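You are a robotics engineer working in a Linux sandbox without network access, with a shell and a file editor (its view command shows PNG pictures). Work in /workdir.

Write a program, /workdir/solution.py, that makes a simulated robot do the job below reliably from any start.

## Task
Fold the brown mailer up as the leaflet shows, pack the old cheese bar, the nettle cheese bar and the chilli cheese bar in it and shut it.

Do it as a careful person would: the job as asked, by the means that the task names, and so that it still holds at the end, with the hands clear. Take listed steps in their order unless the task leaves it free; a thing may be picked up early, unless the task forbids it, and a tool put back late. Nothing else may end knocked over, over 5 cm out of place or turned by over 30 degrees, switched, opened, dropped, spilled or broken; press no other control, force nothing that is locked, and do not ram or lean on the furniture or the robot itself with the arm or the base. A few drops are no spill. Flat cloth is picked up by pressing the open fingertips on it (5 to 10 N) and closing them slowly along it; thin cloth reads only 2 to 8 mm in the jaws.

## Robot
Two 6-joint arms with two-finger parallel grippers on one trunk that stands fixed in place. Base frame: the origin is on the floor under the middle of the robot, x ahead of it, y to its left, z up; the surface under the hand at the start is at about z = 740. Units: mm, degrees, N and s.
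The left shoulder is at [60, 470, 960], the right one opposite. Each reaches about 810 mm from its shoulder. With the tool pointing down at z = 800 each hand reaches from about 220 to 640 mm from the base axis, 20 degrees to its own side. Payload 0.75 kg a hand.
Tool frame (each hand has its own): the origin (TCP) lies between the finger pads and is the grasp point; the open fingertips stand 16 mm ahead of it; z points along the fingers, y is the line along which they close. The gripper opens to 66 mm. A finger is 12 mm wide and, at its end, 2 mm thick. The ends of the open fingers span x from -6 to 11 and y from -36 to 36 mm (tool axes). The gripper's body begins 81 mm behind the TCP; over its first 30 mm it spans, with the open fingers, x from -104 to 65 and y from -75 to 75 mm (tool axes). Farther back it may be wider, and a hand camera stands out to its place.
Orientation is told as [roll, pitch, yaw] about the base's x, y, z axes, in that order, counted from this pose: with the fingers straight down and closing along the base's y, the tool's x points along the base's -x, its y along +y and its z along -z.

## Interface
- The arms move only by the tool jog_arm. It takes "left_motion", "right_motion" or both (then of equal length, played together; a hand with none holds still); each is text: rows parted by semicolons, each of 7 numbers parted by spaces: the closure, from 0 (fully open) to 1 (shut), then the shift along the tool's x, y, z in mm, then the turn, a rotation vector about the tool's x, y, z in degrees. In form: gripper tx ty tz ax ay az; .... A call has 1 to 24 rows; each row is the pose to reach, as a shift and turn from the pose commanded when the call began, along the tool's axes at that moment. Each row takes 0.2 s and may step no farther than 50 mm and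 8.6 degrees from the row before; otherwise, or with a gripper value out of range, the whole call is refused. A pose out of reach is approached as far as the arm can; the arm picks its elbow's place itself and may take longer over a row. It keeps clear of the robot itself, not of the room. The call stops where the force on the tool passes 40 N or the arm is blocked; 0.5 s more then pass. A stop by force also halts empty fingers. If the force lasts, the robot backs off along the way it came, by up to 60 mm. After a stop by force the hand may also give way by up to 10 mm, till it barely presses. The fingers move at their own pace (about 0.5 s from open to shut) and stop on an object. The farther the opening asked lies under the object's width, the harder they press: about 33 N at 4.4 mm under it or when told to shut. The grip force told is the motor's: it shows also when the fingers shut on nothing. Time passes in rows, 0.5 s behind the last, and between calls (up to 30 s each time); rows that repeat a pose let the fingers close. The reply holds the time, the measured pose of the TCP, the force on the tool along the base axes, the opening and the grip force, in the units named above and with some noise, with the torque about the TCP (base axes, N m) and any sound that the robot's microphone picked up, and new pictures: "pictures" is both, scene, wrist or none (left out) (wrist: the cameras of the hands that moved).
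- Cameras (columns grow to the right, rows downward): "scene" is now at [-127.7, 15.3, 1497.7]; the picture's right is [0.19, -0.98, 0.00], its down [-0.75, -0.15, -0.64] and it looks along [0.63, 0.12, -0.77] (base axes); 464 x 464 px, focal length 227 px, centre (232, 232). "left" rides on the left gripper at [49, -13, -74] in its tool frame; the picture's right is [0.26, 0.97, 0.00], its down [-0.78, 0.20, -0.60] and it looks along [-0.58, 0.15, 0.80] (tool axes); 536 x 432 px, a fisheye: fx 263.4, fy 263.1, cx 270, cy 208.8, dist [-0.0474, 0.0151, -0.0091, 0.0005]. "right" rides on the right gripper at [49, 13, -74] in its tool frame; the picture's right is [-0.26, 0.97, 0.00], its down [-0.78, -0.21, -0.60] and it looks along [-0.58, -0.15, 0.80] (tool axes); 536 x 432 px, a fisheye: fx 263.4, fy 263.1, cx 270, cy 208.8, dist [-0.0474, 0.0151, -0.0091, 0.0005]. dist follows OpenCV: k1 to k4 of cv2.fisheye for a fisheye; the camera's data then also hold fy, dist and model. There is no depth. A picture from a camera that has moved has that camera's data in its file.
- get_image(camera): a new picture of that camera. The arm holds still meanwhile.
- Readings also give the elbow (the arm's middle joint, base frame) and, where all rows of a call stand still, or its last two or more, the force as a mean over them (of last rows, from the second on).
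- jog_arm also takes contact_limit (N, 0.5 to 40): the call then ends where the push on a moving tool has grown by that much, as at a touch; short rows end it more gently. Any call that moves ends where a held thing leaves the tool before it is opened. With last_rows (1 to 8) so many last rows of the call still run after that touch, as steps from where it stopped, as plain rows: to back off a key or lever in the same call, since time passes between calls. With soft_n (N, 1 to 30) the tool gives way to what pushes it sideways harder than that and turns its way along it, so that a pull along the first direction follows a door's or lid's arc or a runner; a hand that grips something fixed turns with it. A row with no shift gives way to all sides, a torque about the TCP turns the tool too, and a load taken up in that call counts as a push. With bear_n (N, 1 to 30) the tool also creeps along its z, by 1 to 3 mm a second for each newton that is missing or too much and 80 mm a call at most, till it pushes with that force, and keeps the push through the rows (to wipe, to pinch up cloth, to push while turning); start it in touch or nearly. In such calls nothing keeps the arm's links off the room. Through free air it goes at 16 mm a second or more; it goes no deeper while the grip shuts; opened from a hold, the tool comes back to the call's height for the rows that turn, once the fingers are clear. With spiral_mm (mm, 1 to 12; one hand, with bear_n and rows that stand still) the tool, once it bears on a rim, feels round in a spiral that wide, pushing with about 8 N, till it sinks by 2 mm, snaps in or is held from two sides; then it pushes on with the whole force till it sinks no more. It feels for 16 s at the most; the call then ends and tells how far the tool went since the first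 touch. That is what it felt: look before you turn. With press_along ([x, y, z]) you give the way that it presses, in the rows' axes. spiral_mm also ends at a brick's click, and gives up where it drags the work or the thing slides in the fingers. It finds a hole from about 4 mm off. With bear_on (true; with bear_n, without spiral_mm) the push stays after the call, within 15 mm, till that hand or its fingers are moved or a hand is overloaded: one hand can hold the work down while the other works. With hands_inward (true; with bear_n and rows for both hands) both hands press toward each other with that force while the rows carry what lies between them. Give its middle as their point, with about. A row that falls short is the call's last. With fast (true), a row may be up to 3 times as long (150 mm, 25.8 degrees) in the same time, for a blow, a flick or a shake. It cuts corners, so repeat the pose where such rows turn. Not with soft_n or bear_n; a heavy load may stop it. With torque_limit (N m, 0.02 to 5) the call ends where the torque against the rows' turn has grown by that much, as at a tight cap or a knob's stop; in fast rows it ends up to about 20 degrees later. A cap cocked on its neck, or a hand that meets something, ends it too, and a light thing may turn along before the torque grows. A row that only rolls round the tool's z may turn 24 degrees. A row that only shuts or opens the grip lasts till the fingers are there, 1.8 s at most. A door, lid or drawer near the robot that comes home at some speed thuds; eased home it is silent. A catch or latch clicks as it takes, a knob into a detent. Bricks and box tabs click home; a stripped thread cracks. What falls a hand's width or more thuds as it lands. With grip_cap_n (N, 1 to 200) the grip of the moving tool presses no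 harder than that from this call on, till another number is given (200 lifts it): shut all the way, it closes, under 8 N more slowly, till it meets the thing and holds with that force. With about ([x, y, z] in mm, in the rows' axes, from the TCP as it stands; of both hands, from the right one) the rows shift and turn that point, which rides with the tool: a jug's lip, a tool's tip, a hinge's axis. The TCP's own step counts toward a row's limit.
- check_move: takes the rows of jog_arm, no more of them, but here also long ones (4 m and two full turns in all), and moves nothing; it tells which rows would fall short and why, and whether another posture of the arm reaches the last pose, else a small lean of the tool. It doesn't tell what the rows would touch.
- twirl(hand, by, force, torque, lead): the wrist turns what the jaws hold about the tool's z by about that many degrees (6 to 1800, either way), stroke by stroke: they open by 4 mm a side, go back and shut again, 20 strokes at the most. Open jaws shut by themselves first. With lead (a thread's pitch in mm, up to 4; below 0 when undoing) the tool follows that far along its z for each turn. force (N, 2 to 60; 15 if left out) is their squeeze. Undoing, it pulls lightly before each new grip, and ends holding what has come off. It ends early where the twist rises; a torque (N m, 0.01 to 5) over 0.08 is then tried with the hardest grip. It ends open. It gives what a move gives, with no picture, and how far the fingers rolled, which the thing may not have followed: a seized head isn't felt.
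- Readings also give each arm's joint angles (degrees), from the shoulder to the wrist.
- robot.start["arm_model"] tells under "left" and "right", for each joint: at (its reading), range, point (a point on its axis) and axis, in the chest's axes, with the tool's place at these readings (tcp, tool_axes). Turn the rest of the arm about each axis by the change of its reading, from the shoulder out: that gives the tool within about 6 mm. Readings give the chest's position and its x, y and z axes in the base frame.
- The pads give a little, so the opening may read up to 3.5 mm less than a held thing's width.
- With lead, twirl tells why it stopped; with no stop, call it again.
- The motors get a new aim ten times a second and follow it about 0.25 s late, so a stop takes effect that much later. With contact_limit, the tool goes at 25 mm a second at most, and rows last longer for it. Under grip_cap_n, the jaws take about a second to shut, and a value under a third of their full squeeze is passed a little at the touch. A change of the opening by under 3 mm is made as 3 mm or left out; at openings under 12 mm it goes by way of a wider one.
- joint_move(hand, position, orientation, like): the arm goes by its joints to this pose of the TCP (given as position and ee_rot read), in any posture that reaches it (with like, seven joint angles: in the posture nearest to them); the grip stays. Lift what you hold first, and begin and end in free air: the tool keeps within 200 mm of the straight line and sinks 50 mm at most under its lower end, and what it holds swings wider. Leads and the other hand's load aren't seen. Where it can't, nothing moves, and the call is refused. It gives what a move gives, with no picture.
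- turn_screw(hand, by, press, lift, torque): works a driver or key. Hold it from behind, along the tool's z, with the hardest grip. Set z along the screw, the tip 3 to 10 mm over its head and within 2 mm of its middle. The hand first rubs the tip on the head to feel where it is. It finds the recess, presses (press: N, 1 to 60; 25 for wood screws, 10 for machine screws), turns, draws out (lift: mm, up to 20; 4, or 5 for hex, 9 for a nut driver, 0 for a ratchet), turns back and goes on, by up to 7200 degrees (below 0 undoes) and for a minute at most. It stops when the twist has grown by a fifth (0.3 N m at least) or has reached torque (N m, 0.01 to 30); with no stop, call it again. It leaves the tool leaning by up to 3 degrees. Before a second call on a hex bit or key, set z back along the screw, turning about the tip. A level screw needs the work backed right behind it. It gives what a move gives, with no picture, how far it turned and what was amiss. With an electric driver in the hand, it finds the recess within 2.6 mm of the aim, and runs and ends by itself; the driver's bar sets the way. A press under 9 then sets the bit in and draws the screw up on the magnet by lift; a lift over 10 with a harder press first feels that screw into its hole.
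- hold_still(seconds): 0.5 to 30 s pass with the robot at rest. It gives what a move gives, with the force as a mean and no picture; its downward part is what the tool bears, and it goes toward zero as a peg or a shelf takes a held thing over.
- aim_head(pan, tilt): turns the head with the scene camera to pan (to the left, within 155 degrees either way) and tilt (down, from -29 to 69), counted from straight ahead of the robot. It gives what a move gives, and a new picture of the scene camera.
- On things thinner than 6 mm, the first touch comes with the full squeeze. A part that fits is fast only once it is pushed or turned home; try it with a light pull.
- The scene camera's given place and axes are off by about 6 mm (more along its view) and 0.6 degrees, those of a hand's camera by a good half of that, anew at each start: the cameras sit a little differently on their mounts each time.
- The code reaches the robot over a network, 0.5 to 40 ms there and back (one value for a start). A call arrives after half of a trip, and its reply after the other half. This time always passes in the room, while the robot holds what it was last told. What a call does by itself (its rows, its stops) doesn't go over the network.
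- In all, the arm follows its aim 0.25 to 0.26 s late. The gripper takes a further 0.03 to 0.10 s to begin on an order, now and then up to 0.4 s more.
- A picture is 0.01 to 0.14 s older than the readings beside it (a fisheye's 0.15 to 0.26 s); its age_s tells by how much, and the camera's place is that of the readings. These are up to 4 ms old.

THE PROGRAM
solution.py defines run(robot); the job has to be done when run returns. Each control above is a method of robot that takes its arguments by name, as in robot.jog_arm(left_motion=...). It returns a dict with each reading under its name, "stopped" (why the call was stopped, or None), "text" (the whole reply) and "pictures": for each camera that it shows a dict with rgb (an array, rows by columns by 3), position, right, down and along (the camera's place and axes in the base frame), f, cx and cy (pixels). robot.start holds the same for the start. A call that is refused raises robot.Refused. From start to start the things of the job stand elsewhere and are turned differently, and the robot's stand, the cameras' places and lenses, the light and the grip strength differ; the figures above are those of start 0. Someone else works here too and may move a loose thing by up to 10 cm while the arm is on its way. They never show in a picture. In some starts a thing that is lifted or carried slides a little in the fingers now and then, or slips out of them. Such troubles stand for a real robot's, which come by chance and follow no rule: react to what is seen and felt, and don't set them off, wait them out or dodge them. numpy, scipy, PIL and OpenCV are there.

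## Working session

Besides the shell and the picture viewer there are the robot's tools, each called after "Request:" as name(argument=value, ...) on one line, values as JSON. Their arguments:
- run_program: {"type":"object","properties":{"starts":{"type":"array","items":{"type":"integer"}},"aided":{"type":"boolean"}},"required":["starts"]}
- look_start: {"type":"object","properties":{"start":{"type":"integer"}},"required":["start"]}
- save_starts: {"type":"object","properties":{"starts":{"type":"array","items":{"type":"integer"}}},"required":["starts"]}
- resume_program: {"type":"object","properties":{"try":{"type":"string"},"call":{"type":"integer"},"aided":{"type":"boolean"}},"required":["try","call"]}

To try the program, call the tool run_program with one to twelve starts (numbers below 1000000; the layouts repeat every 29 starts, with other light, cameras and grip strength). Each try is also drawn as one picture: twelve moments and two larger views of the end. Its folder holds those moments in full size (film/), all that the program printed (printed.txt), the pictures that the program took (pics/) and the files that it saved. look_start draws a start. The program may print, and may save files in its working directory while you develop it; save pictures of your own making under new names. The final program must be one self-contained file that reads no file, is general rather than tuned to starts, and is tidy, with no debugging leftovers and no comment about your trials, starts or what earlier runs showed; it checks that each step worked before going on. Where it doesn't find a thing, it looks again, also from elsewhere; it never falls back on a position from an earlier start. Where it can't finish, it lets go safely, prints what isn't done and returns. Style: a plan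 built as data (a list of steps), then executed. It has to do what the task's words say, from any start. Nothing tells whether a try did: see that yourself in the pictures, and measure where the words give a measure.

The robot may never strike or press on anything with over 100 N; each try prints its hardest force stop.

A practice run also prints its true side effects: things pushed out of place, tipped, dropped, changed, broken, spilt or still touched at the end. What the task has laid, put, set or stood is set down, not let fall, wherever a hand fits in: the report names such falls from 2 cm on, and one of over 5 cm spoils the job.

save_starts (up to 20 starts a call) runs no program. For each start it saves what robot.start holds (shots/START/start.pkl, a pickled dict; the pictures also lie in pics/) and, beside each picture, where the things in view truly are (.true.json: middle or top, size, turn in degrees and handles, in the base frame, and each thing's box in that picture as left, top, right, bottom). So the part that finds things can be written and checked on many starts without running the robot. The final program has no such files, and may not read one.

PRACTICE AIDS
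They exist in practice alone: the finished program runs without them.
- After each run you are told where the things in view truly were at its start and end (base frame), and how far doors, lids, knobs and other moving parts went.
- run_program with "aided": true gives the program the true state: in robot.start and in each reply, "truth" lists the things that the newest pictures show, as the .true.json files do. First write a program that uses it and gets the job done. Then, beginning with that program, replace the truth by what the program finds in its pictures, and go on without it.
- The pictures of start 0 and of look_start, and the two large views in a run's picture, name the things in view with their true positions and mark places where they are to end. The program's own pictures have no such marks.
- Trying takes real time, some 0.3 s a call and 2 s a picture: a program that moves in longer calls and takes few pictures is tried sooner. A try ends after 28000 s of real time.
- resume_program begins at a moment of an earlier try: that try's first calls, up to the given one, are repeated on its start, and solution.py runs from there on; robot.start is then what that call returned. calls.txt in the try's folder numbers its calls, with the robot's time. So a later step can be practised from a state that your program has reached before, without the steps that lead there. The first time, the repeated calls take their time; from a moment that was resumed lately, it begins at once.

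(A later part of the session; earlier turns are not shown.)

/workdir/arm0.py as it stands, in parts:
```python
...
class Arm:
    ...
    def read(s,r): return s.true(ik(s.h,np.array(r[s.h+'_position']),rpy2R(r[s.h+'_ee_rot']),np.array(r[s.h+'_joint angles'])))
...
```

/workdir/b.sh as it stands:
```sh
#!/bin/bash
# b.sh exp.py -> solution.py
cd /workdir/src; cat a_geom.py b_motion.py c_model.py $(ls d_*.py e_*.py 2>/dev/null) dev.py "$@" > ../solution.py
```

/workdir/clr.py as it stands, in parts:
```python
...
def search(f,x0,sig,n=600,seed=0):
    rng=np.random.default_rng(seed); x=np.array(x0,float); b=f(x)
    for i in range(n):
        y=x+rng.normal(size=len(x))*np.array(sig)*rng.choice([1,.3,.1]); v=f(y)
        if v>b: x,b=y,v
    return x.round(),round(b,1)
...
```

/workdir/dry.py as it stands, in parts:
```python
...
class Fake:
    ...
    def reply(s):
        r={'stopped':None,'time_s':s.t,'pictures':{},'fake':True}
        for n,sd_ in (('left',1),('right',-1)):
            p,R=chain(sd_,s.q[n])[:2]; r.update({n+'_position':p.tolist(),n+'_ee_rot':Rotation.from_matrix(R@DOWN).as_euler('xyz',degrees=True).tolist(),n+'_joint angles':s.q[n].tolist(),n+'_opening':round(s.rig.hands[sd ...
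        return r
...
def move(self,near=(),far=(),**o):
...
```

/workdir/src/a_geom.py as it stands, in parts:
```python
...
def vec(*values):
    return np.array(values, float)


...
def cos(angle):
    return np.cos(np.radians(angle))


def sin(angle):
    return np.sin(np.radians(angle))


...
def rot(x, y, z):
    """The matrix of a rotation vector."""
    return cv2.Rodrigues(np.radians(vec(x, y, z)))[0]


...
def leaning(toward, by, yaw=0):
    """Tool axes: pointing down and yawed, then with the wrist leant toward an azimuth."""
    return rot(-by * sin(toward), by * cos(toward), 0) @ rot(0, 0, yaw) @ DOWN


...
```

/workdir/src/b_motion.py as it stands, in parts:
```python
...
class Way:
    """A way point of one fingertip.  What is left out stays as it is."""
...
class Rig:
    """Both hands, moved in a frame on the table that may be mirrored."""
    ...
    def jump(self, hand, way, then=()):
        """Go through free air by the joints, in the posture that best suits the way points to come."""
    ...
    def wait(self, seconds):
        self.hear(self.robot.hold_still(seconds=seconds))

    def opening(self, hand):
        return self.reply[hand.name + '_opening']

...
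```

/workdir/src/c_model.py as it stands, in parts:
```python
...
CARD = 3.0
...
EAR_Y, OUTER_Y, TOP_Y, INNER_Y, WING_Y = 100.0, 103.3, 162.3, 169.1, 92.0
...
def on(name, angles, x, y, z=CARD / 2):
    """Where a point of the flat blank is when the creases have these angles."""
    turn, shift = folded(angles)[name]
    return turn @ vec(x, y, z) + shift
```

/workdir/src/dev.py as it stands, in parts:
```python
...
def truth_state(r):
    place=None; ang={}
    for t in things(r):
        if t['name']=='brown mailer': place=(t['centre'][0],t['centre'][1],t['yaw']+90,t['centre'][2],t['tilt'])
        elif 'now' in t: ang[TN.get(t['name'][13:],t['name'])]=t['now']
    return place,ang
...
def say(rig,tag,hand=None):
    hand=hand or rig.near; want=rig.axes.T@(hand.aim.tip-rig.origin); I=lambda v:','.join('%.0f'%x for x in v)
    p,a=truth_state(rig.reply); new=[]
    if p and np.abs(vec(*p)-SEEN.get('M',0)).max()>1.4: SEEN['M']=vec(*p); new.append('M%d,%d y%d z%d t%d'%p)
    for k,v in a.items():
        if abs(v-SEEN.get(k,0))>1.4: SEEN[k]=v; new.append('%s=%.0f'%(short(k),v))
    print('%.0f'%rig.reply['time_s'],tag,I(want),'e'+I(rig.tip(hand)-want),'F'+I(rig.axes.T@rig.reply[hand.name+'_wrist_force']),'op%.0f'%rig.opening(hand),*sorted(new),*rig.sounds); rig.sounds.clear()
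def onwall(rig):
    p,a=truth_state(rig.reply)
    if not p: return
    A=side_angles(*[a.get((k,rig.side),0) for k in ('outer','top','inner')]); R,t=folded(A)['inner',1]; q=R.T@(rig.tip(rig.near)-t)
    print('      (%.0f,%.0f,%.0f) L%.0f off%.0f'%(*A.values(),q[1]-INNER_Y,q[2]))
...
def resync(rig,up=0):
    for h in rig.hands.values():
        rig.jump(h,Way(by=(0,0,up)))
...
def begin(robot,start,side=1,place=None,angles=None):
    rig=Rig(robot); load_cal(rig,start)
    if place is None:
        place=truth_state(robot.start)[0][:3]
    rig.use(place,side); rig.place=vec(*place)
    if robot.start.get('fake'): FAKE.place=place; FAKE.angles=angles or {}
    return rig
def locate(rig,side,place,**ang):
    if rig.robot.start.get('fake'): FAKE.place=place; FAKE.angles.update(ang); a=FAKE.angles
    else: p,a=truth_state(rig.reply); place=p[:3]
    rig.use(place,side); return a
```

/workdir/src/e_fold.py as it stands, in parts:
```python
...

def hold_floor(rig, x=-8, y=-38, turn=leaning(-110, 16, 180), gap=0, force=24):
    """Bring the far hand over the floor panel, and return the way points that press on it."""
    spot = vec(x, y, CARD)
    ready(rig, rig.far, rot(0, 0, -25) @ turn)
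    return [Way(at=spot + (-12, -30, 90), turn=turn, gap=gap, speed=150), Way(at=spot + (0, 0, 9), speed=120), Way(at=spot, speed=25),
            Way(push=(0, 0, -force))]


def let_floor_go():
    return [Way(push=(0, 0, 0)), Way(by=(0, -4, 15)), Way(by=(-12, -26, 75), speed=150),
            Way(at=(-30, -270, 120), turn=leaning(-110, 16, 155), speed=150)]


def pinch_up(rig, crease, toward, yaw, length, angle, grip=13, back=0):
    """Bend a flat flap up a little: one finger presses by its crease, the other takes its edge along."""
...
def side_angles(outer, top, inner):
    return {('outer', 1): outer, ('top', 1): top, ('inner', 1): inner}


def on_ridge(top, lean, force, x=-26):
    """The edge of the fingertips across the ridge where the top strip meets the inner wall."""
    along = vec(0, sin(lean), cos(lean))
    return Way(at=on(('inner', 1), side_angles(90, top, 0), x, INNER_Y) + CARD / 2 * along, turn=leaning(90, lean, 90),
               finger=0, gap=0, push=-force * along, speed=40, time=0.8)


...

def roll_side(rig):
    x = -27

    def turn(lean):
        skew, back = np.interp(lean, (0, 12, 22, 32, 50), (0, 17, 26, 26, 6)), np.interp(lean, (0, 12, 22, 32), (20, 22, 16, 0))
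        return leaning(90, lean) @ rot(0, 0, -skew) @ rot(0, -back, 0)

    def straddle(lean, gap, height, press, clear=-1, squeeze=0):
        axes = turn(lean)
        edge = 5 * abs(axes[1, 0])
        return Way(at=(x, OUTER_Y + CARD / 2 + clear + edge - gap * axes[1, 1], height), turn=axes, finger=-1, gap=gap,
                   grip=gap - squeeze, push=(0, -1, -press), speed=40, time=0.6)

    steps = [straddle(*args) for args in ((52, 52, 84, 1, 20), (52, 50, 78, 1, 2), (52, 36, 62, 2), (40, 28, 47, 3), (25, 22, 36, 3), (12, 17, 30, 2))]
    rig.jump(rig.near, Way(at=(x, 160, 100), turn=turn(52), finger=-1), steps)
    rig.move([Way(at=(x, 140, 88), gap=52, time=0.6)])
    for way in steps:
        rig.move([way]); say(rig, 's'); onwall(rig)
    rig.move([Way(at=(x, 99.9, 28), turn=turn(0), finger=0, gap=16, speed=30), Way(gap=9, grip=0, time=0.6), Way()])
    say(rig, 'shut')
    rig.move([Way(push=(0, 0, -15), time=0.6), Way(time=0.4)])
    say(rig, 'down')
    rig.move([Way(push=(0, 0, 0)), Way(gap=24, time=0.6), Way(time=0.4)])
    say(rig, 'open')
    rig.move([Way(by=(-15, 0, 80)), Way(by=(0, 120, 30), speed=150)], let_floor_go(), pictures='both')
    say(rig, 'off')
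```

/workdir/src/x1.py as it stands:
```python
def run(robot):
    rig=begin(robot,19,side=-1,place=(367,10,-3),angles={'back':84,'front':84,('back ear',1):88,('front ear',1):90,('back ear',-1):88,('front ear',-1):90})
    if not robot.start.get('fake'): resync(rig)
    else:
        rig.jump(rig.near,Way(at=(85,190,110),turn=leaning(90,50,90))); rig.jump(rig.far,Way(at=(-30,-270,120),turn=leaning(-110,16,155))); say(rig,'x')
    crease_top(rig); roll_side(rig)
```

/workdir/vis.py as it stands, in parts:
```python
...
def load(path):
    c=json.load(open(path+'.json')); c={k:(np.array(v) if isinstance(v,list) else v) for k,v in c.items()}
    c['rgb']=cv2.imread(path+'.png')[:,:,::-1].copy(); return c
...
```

```bash
cd /workdir; python3 - <<'E'
s=open('src/e_fold.py').read()
i=s.index('def on_ridge')
s=s[:i]+'''def roll_side(rig):
    x = -25

    def hook(angles, lean, yaw, overlap, force, gap=0):
        slope = max(sum(angles), 100 - lean)
        edge = on(('inner', 1), side_angles(*angles), np.interp(yaw, (0, 90), (x, -12)), 227.6, 0)
        return Way(at=edge - overlap * vec(0, cos(slope), sin(slope)) + (2 + yaw / 30) * vec(0, cos(lean), -sin(lean)),
                   turn=leaning(90, lean, yaw), finger=-1, gap=gap, push=(0, -force, 0), speed=50)

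    def straddle(lean, y, z, press, clear=-0.5):
        skew, back = np.interp(lean, (0, 12, 22, 32, 50), (0, 15, 24, 24, 6)), np.interp(lean, (0, 12, 22, 32), (17, 21, 16, 0))
        turn = leaning(90, lean) @ rot(0, 0, -skew) @ rot(0, -back, 0)
        gap = (OUTER_Y + CARD / 2 + clear + 5 * abs(turn[1, 0]) - y) / turn[1, 1]
        return Way(at=(x, y, z), turn=turn, finger=-1, gap=gap, push=(0, -1.5, -press), speed=40, time=0.6)

    pinch_up(rig, (-8, INNER_Y), 90, 180, 58.5, 30, back=5)
    rig.move([Way(by=(0, 90, 70), speed=150)])
    start = hook((0, 0, 13), 40, 90, 5, 0)
    curl = [hook((5, 3, 20), 40, 90, 8, 3), hook((12, 11, 30), 40, 90, 12, 3), hook((28, 10, 27), 42, 90, 20, 2),
            hook((48, 9, 26), 46, 60, 26, 2), hook((68, 8, 24), 50, 20, 32, 2), hook((84, 7, 22), 52, 0, 40, 2, 30)]
    bend = [straddle(52, 91, 78, 3, 4), straddle(52, 86, 70, 6), straddle(52, 84, 59, 7), straddle(52, 83, 51, 7)]
    down = [straddle(40, 78, 42, 4), straddle(25, 74, 30, 3), straddle(10, 72, 20, 2), straddle(-3, 72, 17, 1)]
    rig.jump(rig.near, Way(at=start.at + (0, 40, 70), turn=start.turn, finger=0), curl + bend + down)
    rig.move([Way(at=start.at + (0, 14, 20), gap=0), Way(at=(*start.at[:2] + (0, 10), 5), speed=40)], hold_floor(rig))
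    rig.move([Way(at=(*start.at[:2], 5), speed=25)])
    for way in curl + bend:
        rig.move([way]); say(rig, 'c'); onwall(rig)
    rig.wait(6)
    for way in down:
        rig.move([way]); say(rig, 's'); onwall(rig)
    rig.move([Way(at=(x, 100.3, 19), finger=0, gap=9, grip=0, push=(0, 0, 0), time=1.6), Way(time=0.4)])
    say(rig, 'shut')
    rig.move([Way(push=(0, 0, -12), time=0.6), Way(time=0.4)])
    say(rig, 'down')
    rig.move([Way(push=(0, 0, 0)), Way(gap=28, time=0.6), Way(time=0.4)])
    say(rig, 'open')
    rig.move([Way(by=(-15, 0, 70)), Way(by=(0, 120, 40), speed=150)])
    rig.move(far=let_floor_go(), pictures='both')
    say(rig, 'off')
'''
open('src/e_fold.py','w').write(s)
E
sed -i 's/    crease_top(rig); roll_side(rig)/    roll_side(rig)/' src/x1.py && ./b.sh x1.py && python3 dry.py | cut -c1-260
```

```text
   x          t=6 #15  | 
   pinch      t=14 #31  | r reach384 q4[-7,-5] q5[30,44] q6[-129,-124]
   lifted     t=22 #40 r.rail/Rfe:10 | r reach478 q4[-21,-8] q5[33,73] q6[-122,-111]
   c          t=35 #72 r.rail/Rfe:10 | r reach477 q4[-23,93] q5[33,75] q6[-117,44] l reach459 q4[8,10] q5[34,42] q6[-144,-139]
   c          t=36 #74  | r reach302 q4[84,88] q5[32,33] q6[38,45]
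   c          t=37 #76  | r reach309 q4[84,84] q5[32,32] q6[46,48]
   c          t=39 #79  | r reach317 q4[85,88] q5[32,34] q6[18,42]
   c          t=41 #83  | r reach327 q4[89,95] q5[34,35] q6[-25,12]
   c          t=42 #85  | r reach330 q4[97,102] q5[35,36] q6[-52,-32]
   c          t=43 #87  | r reach338 q4[103,104] q5[35,36] q6[-50,-46]
   c          t=44 #89  | r reach342 q4[105,106] q5[35,35] q6[-48,-47]
   c          t=45 #91  | r reach344 q4[107,108] q5[35,35] q6[-50,-49]
   c          t=47 #93  | r reach345 q4[109,110] q5[35,36] q6[-52,-51]
   s          t=54 #95  | r reach363 q4[88,105] q5[24,31] q6[-43,-17]
   s          t=55 #97  | r reach389 q4[5,78] q5[12,18] q6[-4,80]
   s          t=56 #99  | r reach425 q4[-30,-9] q5[19,32] q6[91,104]
   s          t=57 #101 l.rail/r.rail:-2 | r reach460 q4[-27,-24] q5[37,46] q6[81,95]
   shut       t=60 #106 l.rail/r.rail:1 | r reach459 q4[-24,-24] q5[44,45] q6[81,82]
   down       t=61 #109 l.rail/r.rail:9 | r reach449 q4[-24,-24] q5[44,44] q6[82,82]
   open       t=63 #112 l.rail/r.rail:9 | r reach449 q4[-24,-24] q5[44,44] q6[82,82]
   off        t=69 #124  | r reach449 q4[-24,-21] q5[46,53] q6[73,81] l reach459 q4[8,17] q5[34,42] q6[-150,-143]
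```

```bash
cd /workdir && sed -i 's/def hold_floor(rig, x=-8, y=-38, turn=leaning(-110, 16, 180)/def hold_floor(rig, x=-8, y=-42, turn=leaning(-110, 19, 180)/; s/straddle(-3, 72, 17, 1)/straddle(-1, 73, 17, 1)/' src/e_fold.py && ./b.sh x1.py && python3 dry.py | cut -c1-160 | tail -7
```

```text
   s          t=55 #97  | r reach389 q4[5,78] q5[12,18] q6[-4,80]
   s          t=56 #99  | r reach425 q4[-30,-9] q5[19,32] q6[91,104]
   s          t=57 #101 l.rail/r.rail:9 | r reach453 q4[-27,-24] q5[36,43] q6[82,96]
   shut       t=60 #106  | r reach452 q4[-24,-24] q5[41,43] q6[82,82]
   down       t=61 #109  | r reach442 q4[-24,-24] q5[41,41] q6[82,82]
   open       t=63 #112  | r reach442 q4[-24,-24] q5[41,41] q6[82,82]
   off        t=69 #124  | r reach443 q4[-23,-21] q5[43,50] q6[72,81] l reach446 q4[12,17] q5[29,41] q6[-150,-147]
```

Request:
resume_program(try="runs/040_start19", call=74, aided=true)

```text
start 19: the program ran to its end; ended at 307 s after 34 calls; force stops 0; side effects: none; picture: runs/045_start19/film.png
truly, at the start (base frame, mm): brown mailer middle [370.0, 39.0, 741.0], turned -95.0 degrees; old cheese bar middle [411.0, 369.0, 749.0], turned -141.0 degrees; brown mailer inside top [374.0, 39.0, 743.0], turned -95.0 degrees; nettle cheese bar middle [654.0, 180.0, 749.0], turned -92.0 degrees; chilli cheese bar middle [436.0, -393.0, 749.0], turned 121.0 degrees; brown mailer left inner wall middle [387.0, 236.0, 741.0], turned to 0.0 degrees (shut 90.0, open 0.0); brown mailer left wall top middle [384.0, 204.0, 741.0], turned to 0.0 degrees (shut 90.0, open 0.0); brown mailer left outer wall middle [382.0, 172.0, 741.0], turned to -0.0 degrees (shut 90.0, open 0.0); brown mailer left back ear middle [468.0, 157.0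, 741.0], turned to 0.0 degrees (shut 90.0, open 0.0); brown mailer left front ear middle [294.0, 172.0, 741.0], turned to -0.0 degrees (shut 90.0, open 0.0); brown mailer right wall top middle [356.0, -126.0, 741.0], turned to 0.0 degrees (shut 90.0, open 0.0); brown mailer right inner wall middle [353.0, -158.0, 741.0], turned to 0.0 degrees (shut 90.0, open 0.0); brown mailer right outer wall middle [359.0, -93.0, 741.0], turned to -0.0 degrees (shut 90.0, open 0.0); brown mailer right front ear middle [272.0, -79.0, 741.0], turned to -0.0 degrees (shut 90.0, open 0.0); brown mailer left lid wing middle [556.0, 137.0, 741.0], turned to 0.0 degrees (shut 90.0, open 0.0); brown mailer right back ear middle [446.0, -94.0, 741.0], turned to 0.0 degrees (shut 90.0, open 0.0)
truly, at the end (base frame, mm): brown mailer middle [368.0, 12.0, 741.0], turned -93.0 degrees; old cheese bar middle [411.0, 369.0, 749.0], turned -141.0 degrees; brown mailer inside top [372.0, 12.0, 743.0], turned -93.0 degrees; nettle cheese bar middle [654.0, 180.0, 749.0], turned -92.0 degrees; chilli cheese bar middle [436.0, -393.0, 749.0], turned 121.0 degrees; brown mailer right wall top middle [363.0, -88.0, 802.0], turned to 69.5 degrees (shut 90.0, open 0.0); brown mailer right lid wing middle [432.0, -105.0, 859.0], turned to 1.5 degrees (shut 90.0, open 0.0); brown mailer left inner wall middle [378.0, 210.0, 742.0], turned to 0.4 degrees (shut 90.0, open 0.0); brown mailer right front ear middle [328.0, -86.0, 772.0], turned to 89.5 degrees (shut 90.0, open 0.0); brown mailer right outer wall middle [363.0, -91.0, 771.0], turned to 89.8 degrees (shut 90.0, open 0.0); brown mailer right inner wall middle [364.0, -84.0, 774.0], turned to 109.1 degrees (shut 90.0, open 0.0); brown mailer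 left wall top middle [376.0, 178.0, 742.0], turned to 0.5 degrees (shut 90.0, open 0.0); brown mailer right back ear middle [399.0, -90.0, 772.0], turned to 89.5 degrees (shut 90.0, open 0.0); brown mailer left lid wing middle [443.0, 122.0, 859.0], turned to 0.1 degrees (shut 90.0, open 0.0); brown mailer left outer wall middle [375.0, 145.0, 742.0], turned to 0.0 degrees (shut 90.0, open 0.0); brown mailer left front ear middle [338.0, 115.0, 772.0], turned to 86.8 degrees (shut 90.0, open 0.0)
truly, parts that move: brown mailer left inner wall turns from 90 (shut) to 0 (open) degrees: 0 at the start, 0 to 0.4 on the way, 0.4 at the end; brown mailer left wall top turns from 90 (shut) to 0 (open) degrees: 0 at the start, 0 to 0.5 on the way, 0.5 at the end; brown mailer left outer wall turns from 90 (shut) to 0 (open) degrees: -0 at the start, -0 to -0 on the way, 0 at the end; brown mailer left back ear turns from 90 (shut) to 0 (open) degrees: 0 at the start, 0 to 84.2 on the way, 84.1 at the end; brown mailer left front ear turns from 90 (shut) to 0 (open) degrees: -0 at the start, -0 to 86.9 on the way, 86.8 at the end; brown mailer right wall top turns from 90 (shut) to 0 (open) degrees: 0 at the start, 0 to 96.6 on the way, 69.5 at the end; brown mailer right inner wall turns from 90 (shut) to 0 (open) degrees: 0 at the start, 0 to 110.2 on the way, 109.1 at the end; brown mailer right outer wall turns from 90 (shut) to 0 (open) degrees: -0 at the start, -0.1 to 90.5 on the way, 89.8 at the end
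250 pinch -8,166,3 e-1,2,-1 F-0,1,23 op59 M367,10 y-3 z742 t0 Rbe=86 Rfe=87 Rw=2 f=84
259 lifted -8,166,3 e-1,5,-0 F-5,7,27 op54 Ri=32 b=83
271 c -12,221,24 e1,-2,1 F-1,4,-5 op0 Lbe=84 Lfe=87 M368,12 y-3 z741 t0 Ri=22 Ro=4 Rt=5
      (4,5,22) L53 off-8
272 c -12,202,49 e1,-1,1 F0,3,-5 op0 Ri=31 Ro=12 Rt=12
      (12,12,31) L47 off-6
274 c -12,182,64 e-1,-2,1 F0,1,-5 op0 Ri=27 Ro=29 Rt=10
      (29,10,27) L36 off-5
275 c -16,155,80 e0,-1,2 F-0,2,-3 op0 Ri=25 Ro=49
      (49,9,25) L31 off-3
277 c -22,126,87 e1,-2,3 F-3,5,3 op0 Ri=23 Ro=69 Rt=7
      (69,7,23) L27 off0
278 c -25,105,83 e0,-3,3 F-3,4,4 op30 Rbe=88 Rfe=88 Ri=22 Ro=84
      (84,6,22) L21 off1
280 c -25,91,78 e1,1,1 F-4,7,7 op30 Rbe=91 Rfe=91 Ri=26 Ro=90 Rt=12
      (90,12,26) L15 off2
281 c -25,86,70 e0,-2,2 F-3,4,9 op31 Ri=32 Rt=35
      (90,35,32) L16 off2
282 c -25,84,59 e0,-2,2 F-2,2,8 op35 Rt=69
      (90,69,32) L14 off1
284 c -25,83,51 e0,-2,2 F-2,4,10 op36 Ri=46 Rt=81
      (90,81,46) L17 off-0
291 s -25,78,42 e2,-0,3 F-1,4,4 op36 Rt=93 b=85
      (90,93,44) L24 off-2
292 s -25,74,30 e1,-0,3 F-2,6,5 op39 Ri=51 Rt=95
      (90,95,51) L35 off-3
294 s -25,72,20 e-3,-1,0 F-6,9,5 op34 Ri=55
      (90,96,55) L47 off-2
295 s -25,73,17 e-3,-2,0 F-5,10,3 op31 Ri=57 Rt=97
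      (90,97,57) L49 off-2
298 shut -25,100,19 e-3,-2,-0 F2,-8,-3 op8 Ri=110 Rt=70
299 down -25,100,19 e-3,-2,-1 F2,-7,6 op8
301 open -25,100,19 e-1,0,-0 F2,-4,-3 op28 Rfe=90
307 off -40,220,129 e-0,-0,-0 F3,-6,-1 op28
```

```bash
cd /workdir; cp -r src tmp/src_045; ls runs/045_start19 runs/045_start19/pics | head -40; tail -12 runs/045_start19/calls.txt | cut -c1-250; grep -il "click" -r runs/*/calls.txt | head; python3 -c "
import pickle; s=pickle.load(open('shots/19/start.pkl','rb')); print(list(s.keys()))"
```

```text
runs/045_start19:
calls.txt
film
film.png
pics
printed.txt
solution.py

runs/045_start19/pics:
102_left.json
102_left.png
102_scene.json
102_scene.png
140_left.json
140_left.png
140_scene.json
140_scene.png
97 282.3 s jog_arm
98 283.5 s jog_arm
99 290.0 s hold_still
100 291.1 s jog_arm
101 292.4 s jog_arm
102 293.7 s jog_arm
103 295.4 s jog_arm
104 297.9 s jog_arm
105 299.4 s jog_arm
106 301.2 s jog_arm
107 303.7 s jog_arm
108 306.8 s jog_arm
['stopped', 'text', 'time_s', 'left_position', 'left_ee_rot', 'left_wrist_force', 'left_torque', 'left_opening', 'left_finger_force', 'left_joint angles', 'left_elbow', 'right_position', 'right_ee_rot', 'right_wrist_force', 'right_torque', 'right_opening', 'right_finger_force', 'right_joint angles', 'right_elbow', 'chest position', 'chest axes', 'head pan, tilt', 'pictures', 'arm_model']
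```

View /workdir/runs/045_start19/film.png

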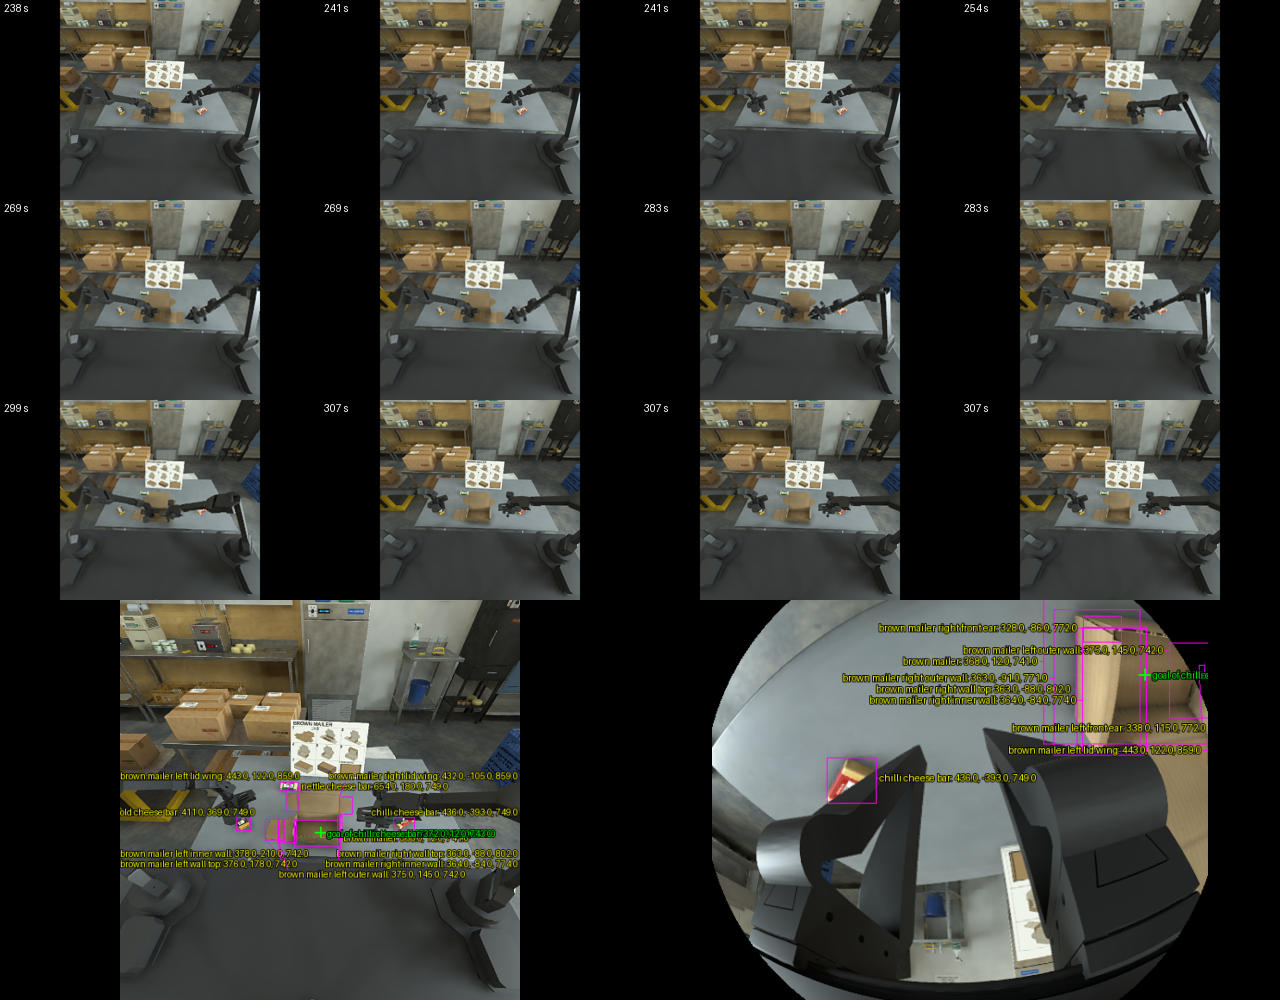

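```bash
cd /workdir && cat >> src/e_fold.py <<'E'


def seat_tabs(rig):
    """Press the rolled wall down with the edge of the fingertips, so that its tabs go home in the floor."""
    spot, turn = vec(-24, 97, 64), leaning(90, 4, 90)
    rig.jump(rig.near, Way(at=spot + (0, 50, 60), turn=turn, finger=0))
    rig.move([Way(at=spot + (0, 0, 14), gap=0, time=0.8), Way(at=spot, speed=25), Way(push=(0, 0, -12), time=0.4), Way(time=0.4)])
    say(rig, 'p12')
    rig.move([Way(push=(0, 0, -26), time=0.4), Way(time=0.6)])
    say(rig, 'p26')
    rig.wait(3)
    rig.move([Way(push=(0, 0, 0), time=0.5), Way(by=(0, 0, 20)), Way(by=(0, 120, 40), speed=150)])
    say(rig, 'off')
E
python3 - <<'E'
s=open('src/dev.py').read()
s+='''
_hear=Rig.hear
def hear(self,reply):
    t=reply.get('text','')
    for l in t.split('\\n'):
        if re.search('click|thud|sound|heard',l): print('   HEARD',l[:120],[k for k in reply if k not in self.robot.start])
    return _hear(self,reply)
Rig.hear=hear
'''
open('src/dev.py','w').write(s)
E
cat > src/x1.py <<'E'
def run(robot):
    A={'back':88,'front':88,('back ear',1):85,('front ear',1):87,('back ear',-1):90,('front ear',-1):90,('outer',-1):90,('top',-1):70,('inner',-1):110}
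    rig=begin(robot,19,side=-1,place=(368,12,-3),angles=A)
    if not robot.start.get('fake'): resync(rig)
    else:
        rig.jump(rig.near,Way(at=(-40,220,130),turn=leaning(90,0,0))); rig.jump(rig.far,Way(at=(-30,-270,120),turn=leaning(-110,16,155))); say(rig,'x')
    seat_tabs(rig)
    locate(rig,1,(368,12,-3))
    roll_side(rig)
    locate(rig,1,(368,12,-3))
    seat_tabs(rig)
E
sed -i 's/        rig.move(\[way\]); say(rig, .c.); onwall(rig)/        rig.move([way]); say(rig, "c")/; s/        rig.move(\[way\]); say(rig, .s.); onwall(rig)/        rig.move([way]); say(rig, "s")/' src/e_fold.py; ./b.sh x1.py && python3 dry.py | cut -c1-200 | grep -v '^   c  .*[0-9]  | '
```

```text
   x          t=5 #15  | 
   p12        t=11 #29 r.rail/Rw:12 r.rail/l:12 | r reach462 q4[2,2] q5[51,55] q6[143,146]
   p26        t=12 #32 r.rail/Rw:12 r.rail/l:12 | r reach460 q4[2,2] q5[51,51] q6[146,146]
   off        t=18 #37 r.rail/Rw:12 r.rail/l:12 | r reach463 q4[2,3] q5[51,53] q6[135,146]
   pinch      t=23 #53  | l reach388 q4[-3,-2] q5[33,47] q6[-151,-145]
   lifted     t=31 #62 l.rail/Lfe:10 | l reach466 q4[-25,-6] q5[36,71] q6[-142,-124]
   c          t=48 #94 l.rail/Lfe:10 | l reach465 q4[-28,73] q5[41,74] q6[-133,42] r reach457 q4[-1,5] q5[26,34] q6[-125,-111]
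   s          t=67 #117  | l reach371 q4[76,90] q5[33,39] q6[-45,-22]
   s          t=68 #119  | l reach381 q4[19,70] q5[18,27] q6[-12,50]
   s          t=69 #121 l.d405/Lw:10 | l reach405 q4[-30,2] q5[20,29] q6[64,88]
   s          t=70 #123 l.rail/r.rail:9 | l reach433 q4[-27,-25] q5[33,40] q6[68,80]
   shut       t=73 #128 l.d405/l:12 l.d405/Lw:12 | l reach432 q4[-25,-25] q5[39,40] q6[67,68]
   down       t=74 #131 l.d405/l:12 l.d405/Lw:12 | l reach423 q4[-25,-25] q5[39,39] q6[67,67]
   open       t=76 #134 l.d405/l:12 l.d405/Lw:12 | l reach423 q4[-25,-25] q5[39,39] q6[67,67]
   off        t=82 #146  | l reach422 q4[-24,-20] q5[40,48] q6[51,67] r reach457 q4[5,12] q5[26,34] q6[-125,-123]
   p12        t=87 #160 l.rail/Lw:12 l.rail/l:12 | l reach454 q4[2,3] q5[53,58] q6[126,129]
   p26        t=88 #163 l.rail/Lw:12 l.rail/l:12 | l reach452 q4[3,3] q5[53,53] q6[129,129]
   off        t=94 #168 l.rail/Lw:12 l.rail/l:12 | l reach455 q4[2,3] q5[53,56] q6[116,130]
```

Request:
resume_program(try="runs/045_start19", call=108, aided=true)

```text
start 19: the program crashed; ended at 376 s after 35 calls; force stops 1, the hardest at 40 N; side effects: cheese mailer left side is still touched; cheese mailer left inner is still touched; picture: runs/046_start19/film.png
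truly, at the start (base frame, mm): brown mailer middle [370.0, 39.0, 741.0], turned -95.0 degrees; old cheese bar middle [411.0, 369.0, 749.0], turned -141.0 degrees; brown mailer inside top [374.0, 39.0, 743.0], turned -95.0 degrees; nettle cheese bar middle [654.0, 180.0, 749.0], turned -92.0 degrees; chilli cheese bar middle [436.0, -393.0, 749.0], turned 121.0 degrees; brown mailer left inner wall middle [387.0, 236.0, 741.0], turned to 0.0 degrees (shut 90.0, open 0.0); brown mailer left wall top middle [384.0, 204.0, 741.0], turned to 0.0 degrees (shut 90.0, open 0.0); brown mailer left outer wall middle [382.0, 172.0, 741.0], turned to -0.0 degrees (shut 90.0, open 0.0); brown mailer left back ear middle [468.0, 157.0, 741.0], turned to 0.0 degrees (shut 90.0, open 0.0); brown mailer left front ear middle [294.0, 172.0, 741.0], turned to -0.0 degrees (shut 90.0, open 0.0); brown mailer right wall top middle [356.0, -126.0, 741.0], turned to 0.0 degrees (shut 90.0, open 0.0); brown mailer right inner wall middle [353.0, -158.0, 741.0], turned to 0.0 degrees (shut 90.0, open 0.0); brown mailer right outer wall middle [359.0, -93.0, 741.0], turned to -0.0 degrees (shut 90.0, open 0.0); brown mailer right front ear middle [272.0, -79.0, 741.0], turned to -0.0 degrees (shut 90.0, open 0.0); brown mailer left lid wing middle [556.0, 137.0, 741.0], turned to 0.0 degrees (shut 90.0, open 0.0); brown mailer right back ear middle [446.0, -94.0, 741.0], turned to 0.0 degrees (shut 90.0, open 0.0)
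truly, at the end (base frame, mm): brown mailer middle [369.0, 9.0, 742.0], turned -93.0 degrees; old cheese bar middle [411.0, 369.0, 749.0], turned -141.0 degrees; brown mailer inside top [373.0, 9.0, 743.0], turned -93.0 degrees; nettle cheese bar middle [654.0, 180.0, 749.0], turned -92.0 degrees; chilli cheese bar middle [436.0, -393.0, 749.0], turned 121.0 degrees; brown mailer left front ear middle [339.0, 111.0, 772.0], turned to 89.4 degrees (shut 90.0, open 0.0); brown mailer left inner wall middle [374.0, 97.0, 773.0], turned to 69.9 degrees (shut 90.0, open 0.0); brown mailer left outer wall middle [374.0, 113.0, 771.0], turned to 89.0 degrees (shut 90.0, open 0.0); brown mailer left wall top middle [374.0, 110.0, 801.0], turned to 92.5 degrees (shut 90.0, open 0.0); brown mailer right inner wall middle [363.0, -86.0, 774.0], turned to 107.6 degrees (shut 90.0, open 0.0); brown mailer right outer wall middle [363.0, -94.0, 771.0], turned to 89.7 degrees (shut 90.0, open 0.0); brown mailer front wall middle [308.0, 13.0, 771.0], turned to 85.9 degrees (shut 90.0, open 0.0); brown mailer left back ear middle [409.0, 107.0, 772.0], turned to 89.4 degrees (shut 90.0, open 0.0); brown mailer right wall top middle [363.0, -91.0, 802.0], turned to 69.7 degrees (shut 90.0, open 0.0); brown mailer right back ear middle [398.0, -93.0, 771.0], turned to 89.5 degrees (shut 90.0, open 0.0); brown mailer back wall middle [430.0, 6.0, 771.0], turned to 85.9 degrees (shut 90.0, open 0.0)
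truly, parts that move: brown mailer left inner wall turns from 90 (shut) to 0 (open) degrees: 0 at the start, 0 to 69.9 on the way, 69.9 at the end; brown mailer left wall top turns from 90 (shut) to 0 (open) degrees: 0 at the start, -0.2 to 97.4 on the way, 92.5 at the end; brown mailer left outer wall turns from 90 (shut) to 0 (open) degrees: -0 at the start, -0.1 to 90.4 on the way, 89 at the end; brown mailer left back ear turns from 90 (shut) to 0 (open) degrees: 0 at the start, 0 to 90.2 on the way, 89.4 at the end; brown mailer left front ear turns from 90 (shut) to 0 (open) degrees: -0 at the start, -0 to 90.1 on the way, 89.4 at the end; brown mailer right wall top turns from 90 (shut) to 0 (open) degrees: 0 at the start, 0 to 96.6 on the way, 69.7 at the end; brown mailer right inner wall turns from 90 (shut) to 0 (open) degrees: 0 at the start, 0 to 110.2 on the way, 107.6 at the end; brown mailer right outer wall turns from 90 (shut) to 0 (open) degrees: -0 at the start, -0.1 to 90.5 on the way, 89.7 at the end
313 p12 -24,97,64 e1,1,-1 F1,-2,18 op0 M368,12 y-3 z741 t0 Rbe=90 Rfe=90 Ri=109 Ro=90 Rt=70 Rw=2 b=84 f=85
314 p26 -24,97,64 e1,1,-1 F4,-5,32 op0
320 off -24,217,124 e0,1,-1 F5,-6,-2 op0 Lfe=87
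326 pinch -8,166,3 e-2,3,-2 F-1,2,27 op58 Lbe=84
334 lifted -8,166,3 e-1,5,-1 F-6,6,29 op54 Li=32
350 c -12,221,24 e1,-2,3 F7,1,-5 op0 Li=20 Lo=5 Lt=5
351 c -12,202,49 e-0,-2,2 F-1,1,-6 op0 Li=31 Lo=13 Lt=12
352 c -12,182,64 e-2,-3,1 F0,2,-6 op0 Li=27 Lo=30 Lt=10
354 c -16,155,80 e-0,-3,2 F0,1,-5 op0 Li=25 Lo=51 Lt=9
356 c -22,126,87 e-0,-3,2 F-5,4,4 op0 Li=23 Lo=70
357 c -25,105,83 e-1,-2,3 F-5,4,3 op30 Lbe=88 Lfe=88 Li=22 Lo=84 Lt=6
358 c -25,91,78 e-0,-1,-0 F-7,5,6 op30 Lbe=90 Lfe=90 Li=29 Lo=90 Lt=14
359 c -25,86,70 e-0,-1,0 F-4,4,8 op32 Li=33 Lt=36
361 c -25,84,59 e0,-0,-1 F-2,3,8 op35 Li=26 Lt=80
362 c -25,83,51 e-0,-1,-1 F-4,4,11 op36 Li=36 Lt=91
370 s -25,78,42 e2,1,1 F-2,3,2 op36 Li=41 Lt=97
372 s -25,74,30 e-2,5,-2 F-2,2,2 op33 Li=59
374 s -25,72,20 e-3,-0,-1 F-5,7,4 op35 Li=53 Lo=89
375 s -25,73,17 e-4,-0,-1 F-6,9,2 op32 Li=56
Traceback (most recent call last):
  File "solution.py", line 724, in run
    roll_side(rig)
    ~~~~~~~~~^^^^^
  File "solution.py", line 634, in roll_side
    rig.move([Way(at=(x, 100.3, 19), finger=0, gap=9, grip=0, push=(0, 0, 0), time=1.6), Way(time=0.4)])
    ~~~~~~~~^^^^^^^^^^^^^^^^^^^^^^^^^^^^^^^^^^^^^^^^^^^^^^^^^^^^^^^^^^^^^^^^^^^^^^^^^^^^^^^^^^^^^^^^^^^^
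  File "solution.py", line 312, in move
    raise Trouble(stop)
<run_path>.Trouble: stopped in row 3 (right hand): the force on the tool passed its limit at 40 N (the readings are from after the stop); the commanded pose is now the measured one
```

```bash
cd /workdir && python3 - <<'E'
s=open('src/e_fold.py').read()
s=s[:s.index('\n\ndef seat_tabs')]
a=s.index("    for way in curl + bend:"); 
s=s[:a]+'''    rig.move(curl + bend)
    say(rig, 'bent'); say(rig, 'far', rig.far)
    rig.wait(3)
    rig.move(far=let_floor_go())
    for way in down:
        rig.move([way]); say(rig, "s")
    rig.move([Way(at=(x, 100.3, 19), finger=0, gap=9, grip=0, push=(0, 0, 0), time=1.6), Way(time=0.4)])
    say(rig, 'shut')
    rig.move([Way(push=(0, 0, -12), time=0.6), Way(time=0.4)])
    say(rig, 'down')
    rig.move([Way(push=(0, 0, 0)), Way(gap=30, time=0.6), Way(time=0.4)])
    say(rig, 'open')
    rig.move([Way(by=(-15, 0, 70)), Way(by=(0, 120, 40), speed=150)], pictures='both')
    say(rig, 'off')
'''
s=s.replace("straddle(-1, 73, 17, 1)","straddle(-3, 73, 17, 1)").replace("straddle(52, 83, 51, 7)","straddle(52, 83, 53, 7)")
open('src/e_fold.py','w').write(s)
E
cat > src/x1.py <<'E'
def run(robot):
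    A={'back':88,'front':88,('back ear',1):85,('front ear',1):87,('back ear',-1):90,('front ear',-1):90,('outer',-1):90,('top',-1):70,('inner',-1):110}
    rig=begin(robot,19,side=1,place=(368,12,-3),angles=A)
    if not robot.start.get('fake'): resync(rig)
    else:
        rig.jump(rig.far,Way(at=(-40,-220,130),turn=leaning(90,0,0))); rig.jump(rig.near,Way(at=(-30,270,120),turn=leaning(110,16,155))); say(rig,'x')
    roll_side(rig)
E
./b.sh x1.py && python3 dry.py | cut -c1-200
```

```text
   x          t=4 #15  | 
   pinch      t=15 #31  | l reach388 q4[-3,-2] q5[33,47] q6[-151,-145]
   lifted     t=23 #40 l.rail/Lfe:10 | l reach466 q4[-25,-6] q5[36,71] q6[-142,-124]
   bent       t=46 #89 l.rail/Lfe:10 | l reach465 q4[-28,94] q5[41,74] q6[-133,46] r reach457 q4[-1,5] q5[26,34] q6[-125,-111]
   far        t=46 #89  | 
   s          t=53 #98  | r reach457 q4[5,12] q5[26,34] q6[-125,-123] l reach371 q4[76,90] q5[33,39] q6[-44,-22]
   s          t=54 #100  | l reach381 q4[19,70] q5[18,27] q6[-12,50]
   s          t=56 #102 l.d405/Lw:10 | l reach405 q4[-30,2] q5[20,29] q6[64,88]
   s          t=57 #104  | l reach439 q4[-27,-25] q5[34,43] q6[68,80]
   shut       t=59 #109 l.d405/l:12 l.d405/Lw:12 | l reach437 q4[-26,-25] q5[41,42] q6[67,68]
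   down       t=61 #112 l.d405/l:12 l.d405/Lw:12 | l reach429 q4[-26,-26] q5[41,41] q6[67,67]
   open       t=62 #115 l.d405/l:12 l.d405/Lw:12 | l reach429 q4[-26,-26] q5[41,41] q6[67,67]
   off        t=65 #120  | l reach428 q4[-25,-21] q5[43,50] q6[53,67]
```

Request:
resume_program(try="runs/045_start19", call=108, aided=true)

```text
start 19: the program ran to its end; ended at 367 s after 26 calls; force stops 0; side effects: none; picture: runs/047_start19/film.png
truly, at the start (base frame, mm): brown mailer middle [370.0, 39.0, 741.0], turned -95.0 degrees; old cheese bar middle [411.0, 369.0, 749.0], turned -141.0 degrees; brown mailer inside top [374.0, 39.0, 743.0], turned -95.0 degrees; nettle cheese bar middle [654.0, 180.0, 749.0], turned -92.0 degrees; chilli cheese bar middle [436.0, -393.0, 749.0], turned 121.0 degrees; brown mailer left inner wall middle [387.0, 236.0, 741.0], turned to 0.0 degrees (shut 90.0, open 0.0); brown mailer left wall top middle [384.0, 204.0, 741.0], turned to 0.0 degrees (shut 90.0, open 0.0); brown mailer left outer wall middle [382.0, 172.0, 741.0], turned to -0.0 degrees (shut 90.0, open 0.0); brown mailer left back ear middle [468.0, 157.0, 741.0], turned to 0.0 degrees (shut 90.0, open 0.0); brown mailer left front ear middle [294.0, 172.0, 741.0], turned to -0.0 degrees (shut 90.0, open 0.0); brown mailer right wall top middle [356.0, -126.0, 741.0], turned to 0.0 degrees (shut 90.0, open 0.0); brown mailer right inner wall middle [353.0, -158.0, 741.0], turned to 0.0 degrees (shut 90.0, open 0.0); brown mailer right outer wall middle [359.0, -93.0, 741.0], turned to -0.0 degrees (shut 90.0, open 0.0); brown mailer right front ear middle [272.0, -79.0, 741.0], turned to -0.0 degrees (shut 90.0, open 0.0); brown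 mailer left lid wing middle [556.0, 137.0, 741.0], turned to 0.0 degrees (shut 90.0, open 0.0); brown mailer right back ear middle [446.0, -94.0, 741.0], turned to 0.0 degrees (shut 90.0, open 0.0)
truly, at the end (base frame, mm): brown mailer middle [375.0, 12.0, 741.0], turned -92.0 degrees; old cheese bar middle [411.0, 369.0, 749.0], turned -141.0 degrees; brown mailer inside top [379.0, 12.0, 743.0], turned -92.0 degrees; nettle cheese bar middle [654.0, 180.0, 749.0], turned -92.0 degrees; chilli cheese bar middle [436.0, -393.0, 749.0], turned 121.0 degrees; brown mailer left wall top middle [379.0, 112.0, 802.0], turned to 69.6 degrees (shut 90.0, open 0.0); brown mailer left lid wing middle [447.0, 123.0, 859.0], turned to 0.1 degrees (shut 90.0, open 0.0); brown mailer left front ear middle [344.0, 113.0, 772.0], turned to 89.5 degrees (shut 90.0, open 0.0); brown mailer left outer wall middle [379.0, 115.0, 771.0], turned to 89.8 degrees (shut 90.0, open 0.0); brown mailer left inner wall middle [379.0, 108.0, 774.0], turned to 108.9 degrees (shut 90.0, open 0.0); brown mailer left back ear middle [414.0, 111.0, 772.0], turned to 89.5 degrees (shut 90.0, open 0.0); brown mailer right wall top middle [371.0, -88.0, 802.0], turned to 69.7 degrees (shut 90.0, open 0.0); brown mailer right lid wing middle [437.0, -104.0, 859.0], turned to 1.4 degrees (shut 90.0, open 0.0); brown mailer right outer wall middle [371.0, -91.0, 771.0], turned to 89.7 degrees (shut 90.0, open 0.0); brown mailer right inner wall middle [371.0, -84.0, 774.0], turned to 107.5 degrees (shut 90.0, open 0.0); brown mailer right back ear middle [406.0, -89.0, 772.0], turned to 89.5 degrees (shut 90.0, open 0.0)
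truly, parts that move: brown mailer left inner wall turns from 90 (shut) to 0 (open) degrees: 0 at the start, 0 to 109.4 on the way, 108.9 at the end; brown mailer left wall top turns from 90 (shut) to 0 (open) degrees: 0 at the start, -0.2 to 97 on the way, 69.6 at the end; brown mailer left outer wall turns from 90 (shut) to 0 (open) degrees: -0 at the start, -0.1 to 90.4 on the way, 89.8 at the end; brown mailer left back ear turns from 90 (shut) to 0 (open) degrees: 0 at the start, 0 to 90 on the way, 89.5 at the end; brown mailer left front ear turns from 90 (shut) to 0 (open) degrees: -0 at the start, -0 to 90 on the way, 89.5 at the end; brown mailer right wall top turns from 90 (shut) to 0 (open) degrees: 0 at the start, 0 to 69.7 on the way, 69.7 at the end; brown mailer right inner wall turns from 90 (shut) to 0 (open) degrees: 0 at the start, 0 to 109.1 on the way, 107.5 at the end; brown mailer right outer wall turns from 90 (shut) to 0 (open) degrees: -0 at the start, -0 to 89.8 on the way, 89.7 at the end
314 pinch -8,166,3 e-1,3,-2 F-3,2,25 op57 Lbe=84 Lfe=87 M368,13 y-3 z742 t0 Rfe=90 Ri=109 Ro=90 Rt=70 Rw=2
322 lifted -8,166,3 e-1,5,-1 F-6,6,28 op54 Li=32
345 bent -25,83,53 e0,-0,-1 F-3,4,10 op36 Lbe=90 Lfe=90 Lo=90 Lt=90 Rbe=90 f=84
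345 far -8,-42,3 e-0,-0,-1 F-1,-3,27 op0
354 s -25,78,42 e1,-3,5 F-1,3,1 op37 Li=34 Lt=95 M371,10 y-1 z741 t0 b=85
356 s -25,74,30 e-1,-3,3 F-4,4,4 op38 Li=46 Lt=97 M372,11 y1 z741 t0
357 s -25,72,20 e-2,-3,-0 F-2,2,2 op35 Li=52 Lo=89 M378,13 y3 z741 t0
359 s -25,73,17 e-2,-3,1 F-4,8,1 op32 Li=57 M376,10 y0 z741 t0
362 shut -25,100,19 e1,-2,1 F5,-7,-2 op9 Li=109 Lo=90 Lt=71 M376,11 y-2 z742 t1
363 down -25,100,19 e0,-1,1 F3,-5,6 op9
365 open -25,100,19 e1,0,1 F2,-2,-3 op30
367 off -40,220,129 e1,-2,1 F5,-5,-1 op30 Ri=108
```

```bash
cd /workdir; cat >> src/dev.py <<'E'
def foot(rig,tag=''):
    p,a=truth_state(rig.reply)
    if not p: return
    v=[a.get((k,rig.side),0) for k in ('outer','top','inner')]; q=on(('inner',1),side_angles(*v),0,229)
    print('  ',tag,'(%.1f,%.1f,%.1f) foot %.1f,%.1f op%.1f ff%.0f'%(*v,q[1],q[2],rig.opening(rig.near),rig.reply[rig.near.name+'_finger_force']),'F',np.round(rig.reply[rig.near.name+'_wrist_force']))
E
cat > src/x1.py <<'E'
def run(robot):
    A={'back':88,'front':88,**{(k,s):v for s in (1,-1) for k,v in (('back ear',90),('front ear',90),('outer',90),('top',70),('inner',110))}}
    rig=begin(robot,19,side=1,place=(375,12,-2),angles=A)
    if not robot.start.get('fake'): resync(rig)
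    else:
        rig.jump(rig.near,Way(at=(-40,220,130),turn=leaning(90,0,0)@rot(0,-17,0))); rig.jump(rig.far,Way(at=(-30,-270,120),turn=leaning(-110,16,155))); say(rig,'x')
    turn=leaning(90,-3)@rot(0,-17,0)
    rig.move([Way(at=(-45,100,110),turn=turn,finger=0,gap=30,speed=150),Way(at=(-38,100,75)),Way(at=(-25,100.3,16))]); foot(rig,'in')
    rig.move([Way(gap=9,grip=0,time=1),Way(time=1.6)],grip_cap_n=3); foot(rig,'cap3')
    rig.wait(3); foot(rig,'wait')
    rig.move([Way(push=(0,0,-5),time=.6),Way(time=.4)]); foot(rig,'down')
    rig.move([Way(push=(0,0,0),time=1)],grip_cap_n=8); foot(rig,'cap8')
    rig.move([Way(time=1)],grip_cap_n=30); foot(rig,'cap30')
    rig.move([Way(time=1)],grip_cap_n=5); foot(rig,'cap5')
    rig.move([Way(time=1)],grip_cap_n=1); foot(rig,'cap1')
    rig.move([Way(gap=30,time=1)],grip_cap_n=200); foot(rig,'open')
    rig.move([Way(by=(-15,0,70)),Way(at=(-25,40,75),gap=66,turn=leaning(-90,10,-90+180)),Way(time=1)],pictures='wrist'); say(rig,'look')
    print(rig.reply['text'][:600])
E
./b.sh x1.py && python3 dry.py | cut -c1-200
```

```text
   x          t=5 #15  | 
   look       t=29 #58 l.d405/l:12 l.d405/Lw:12 | l reach541 q4[-26,-7] q5[42,79] q6[55,141]Traceback (most recent call last):
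  File "/workdir/dry.py", line 94, in <module>
    try: G['run'](fake)
         ~~~~~~~~^^^^^^
  File "<string>", line 725, in run
KeyError: 'text'
```

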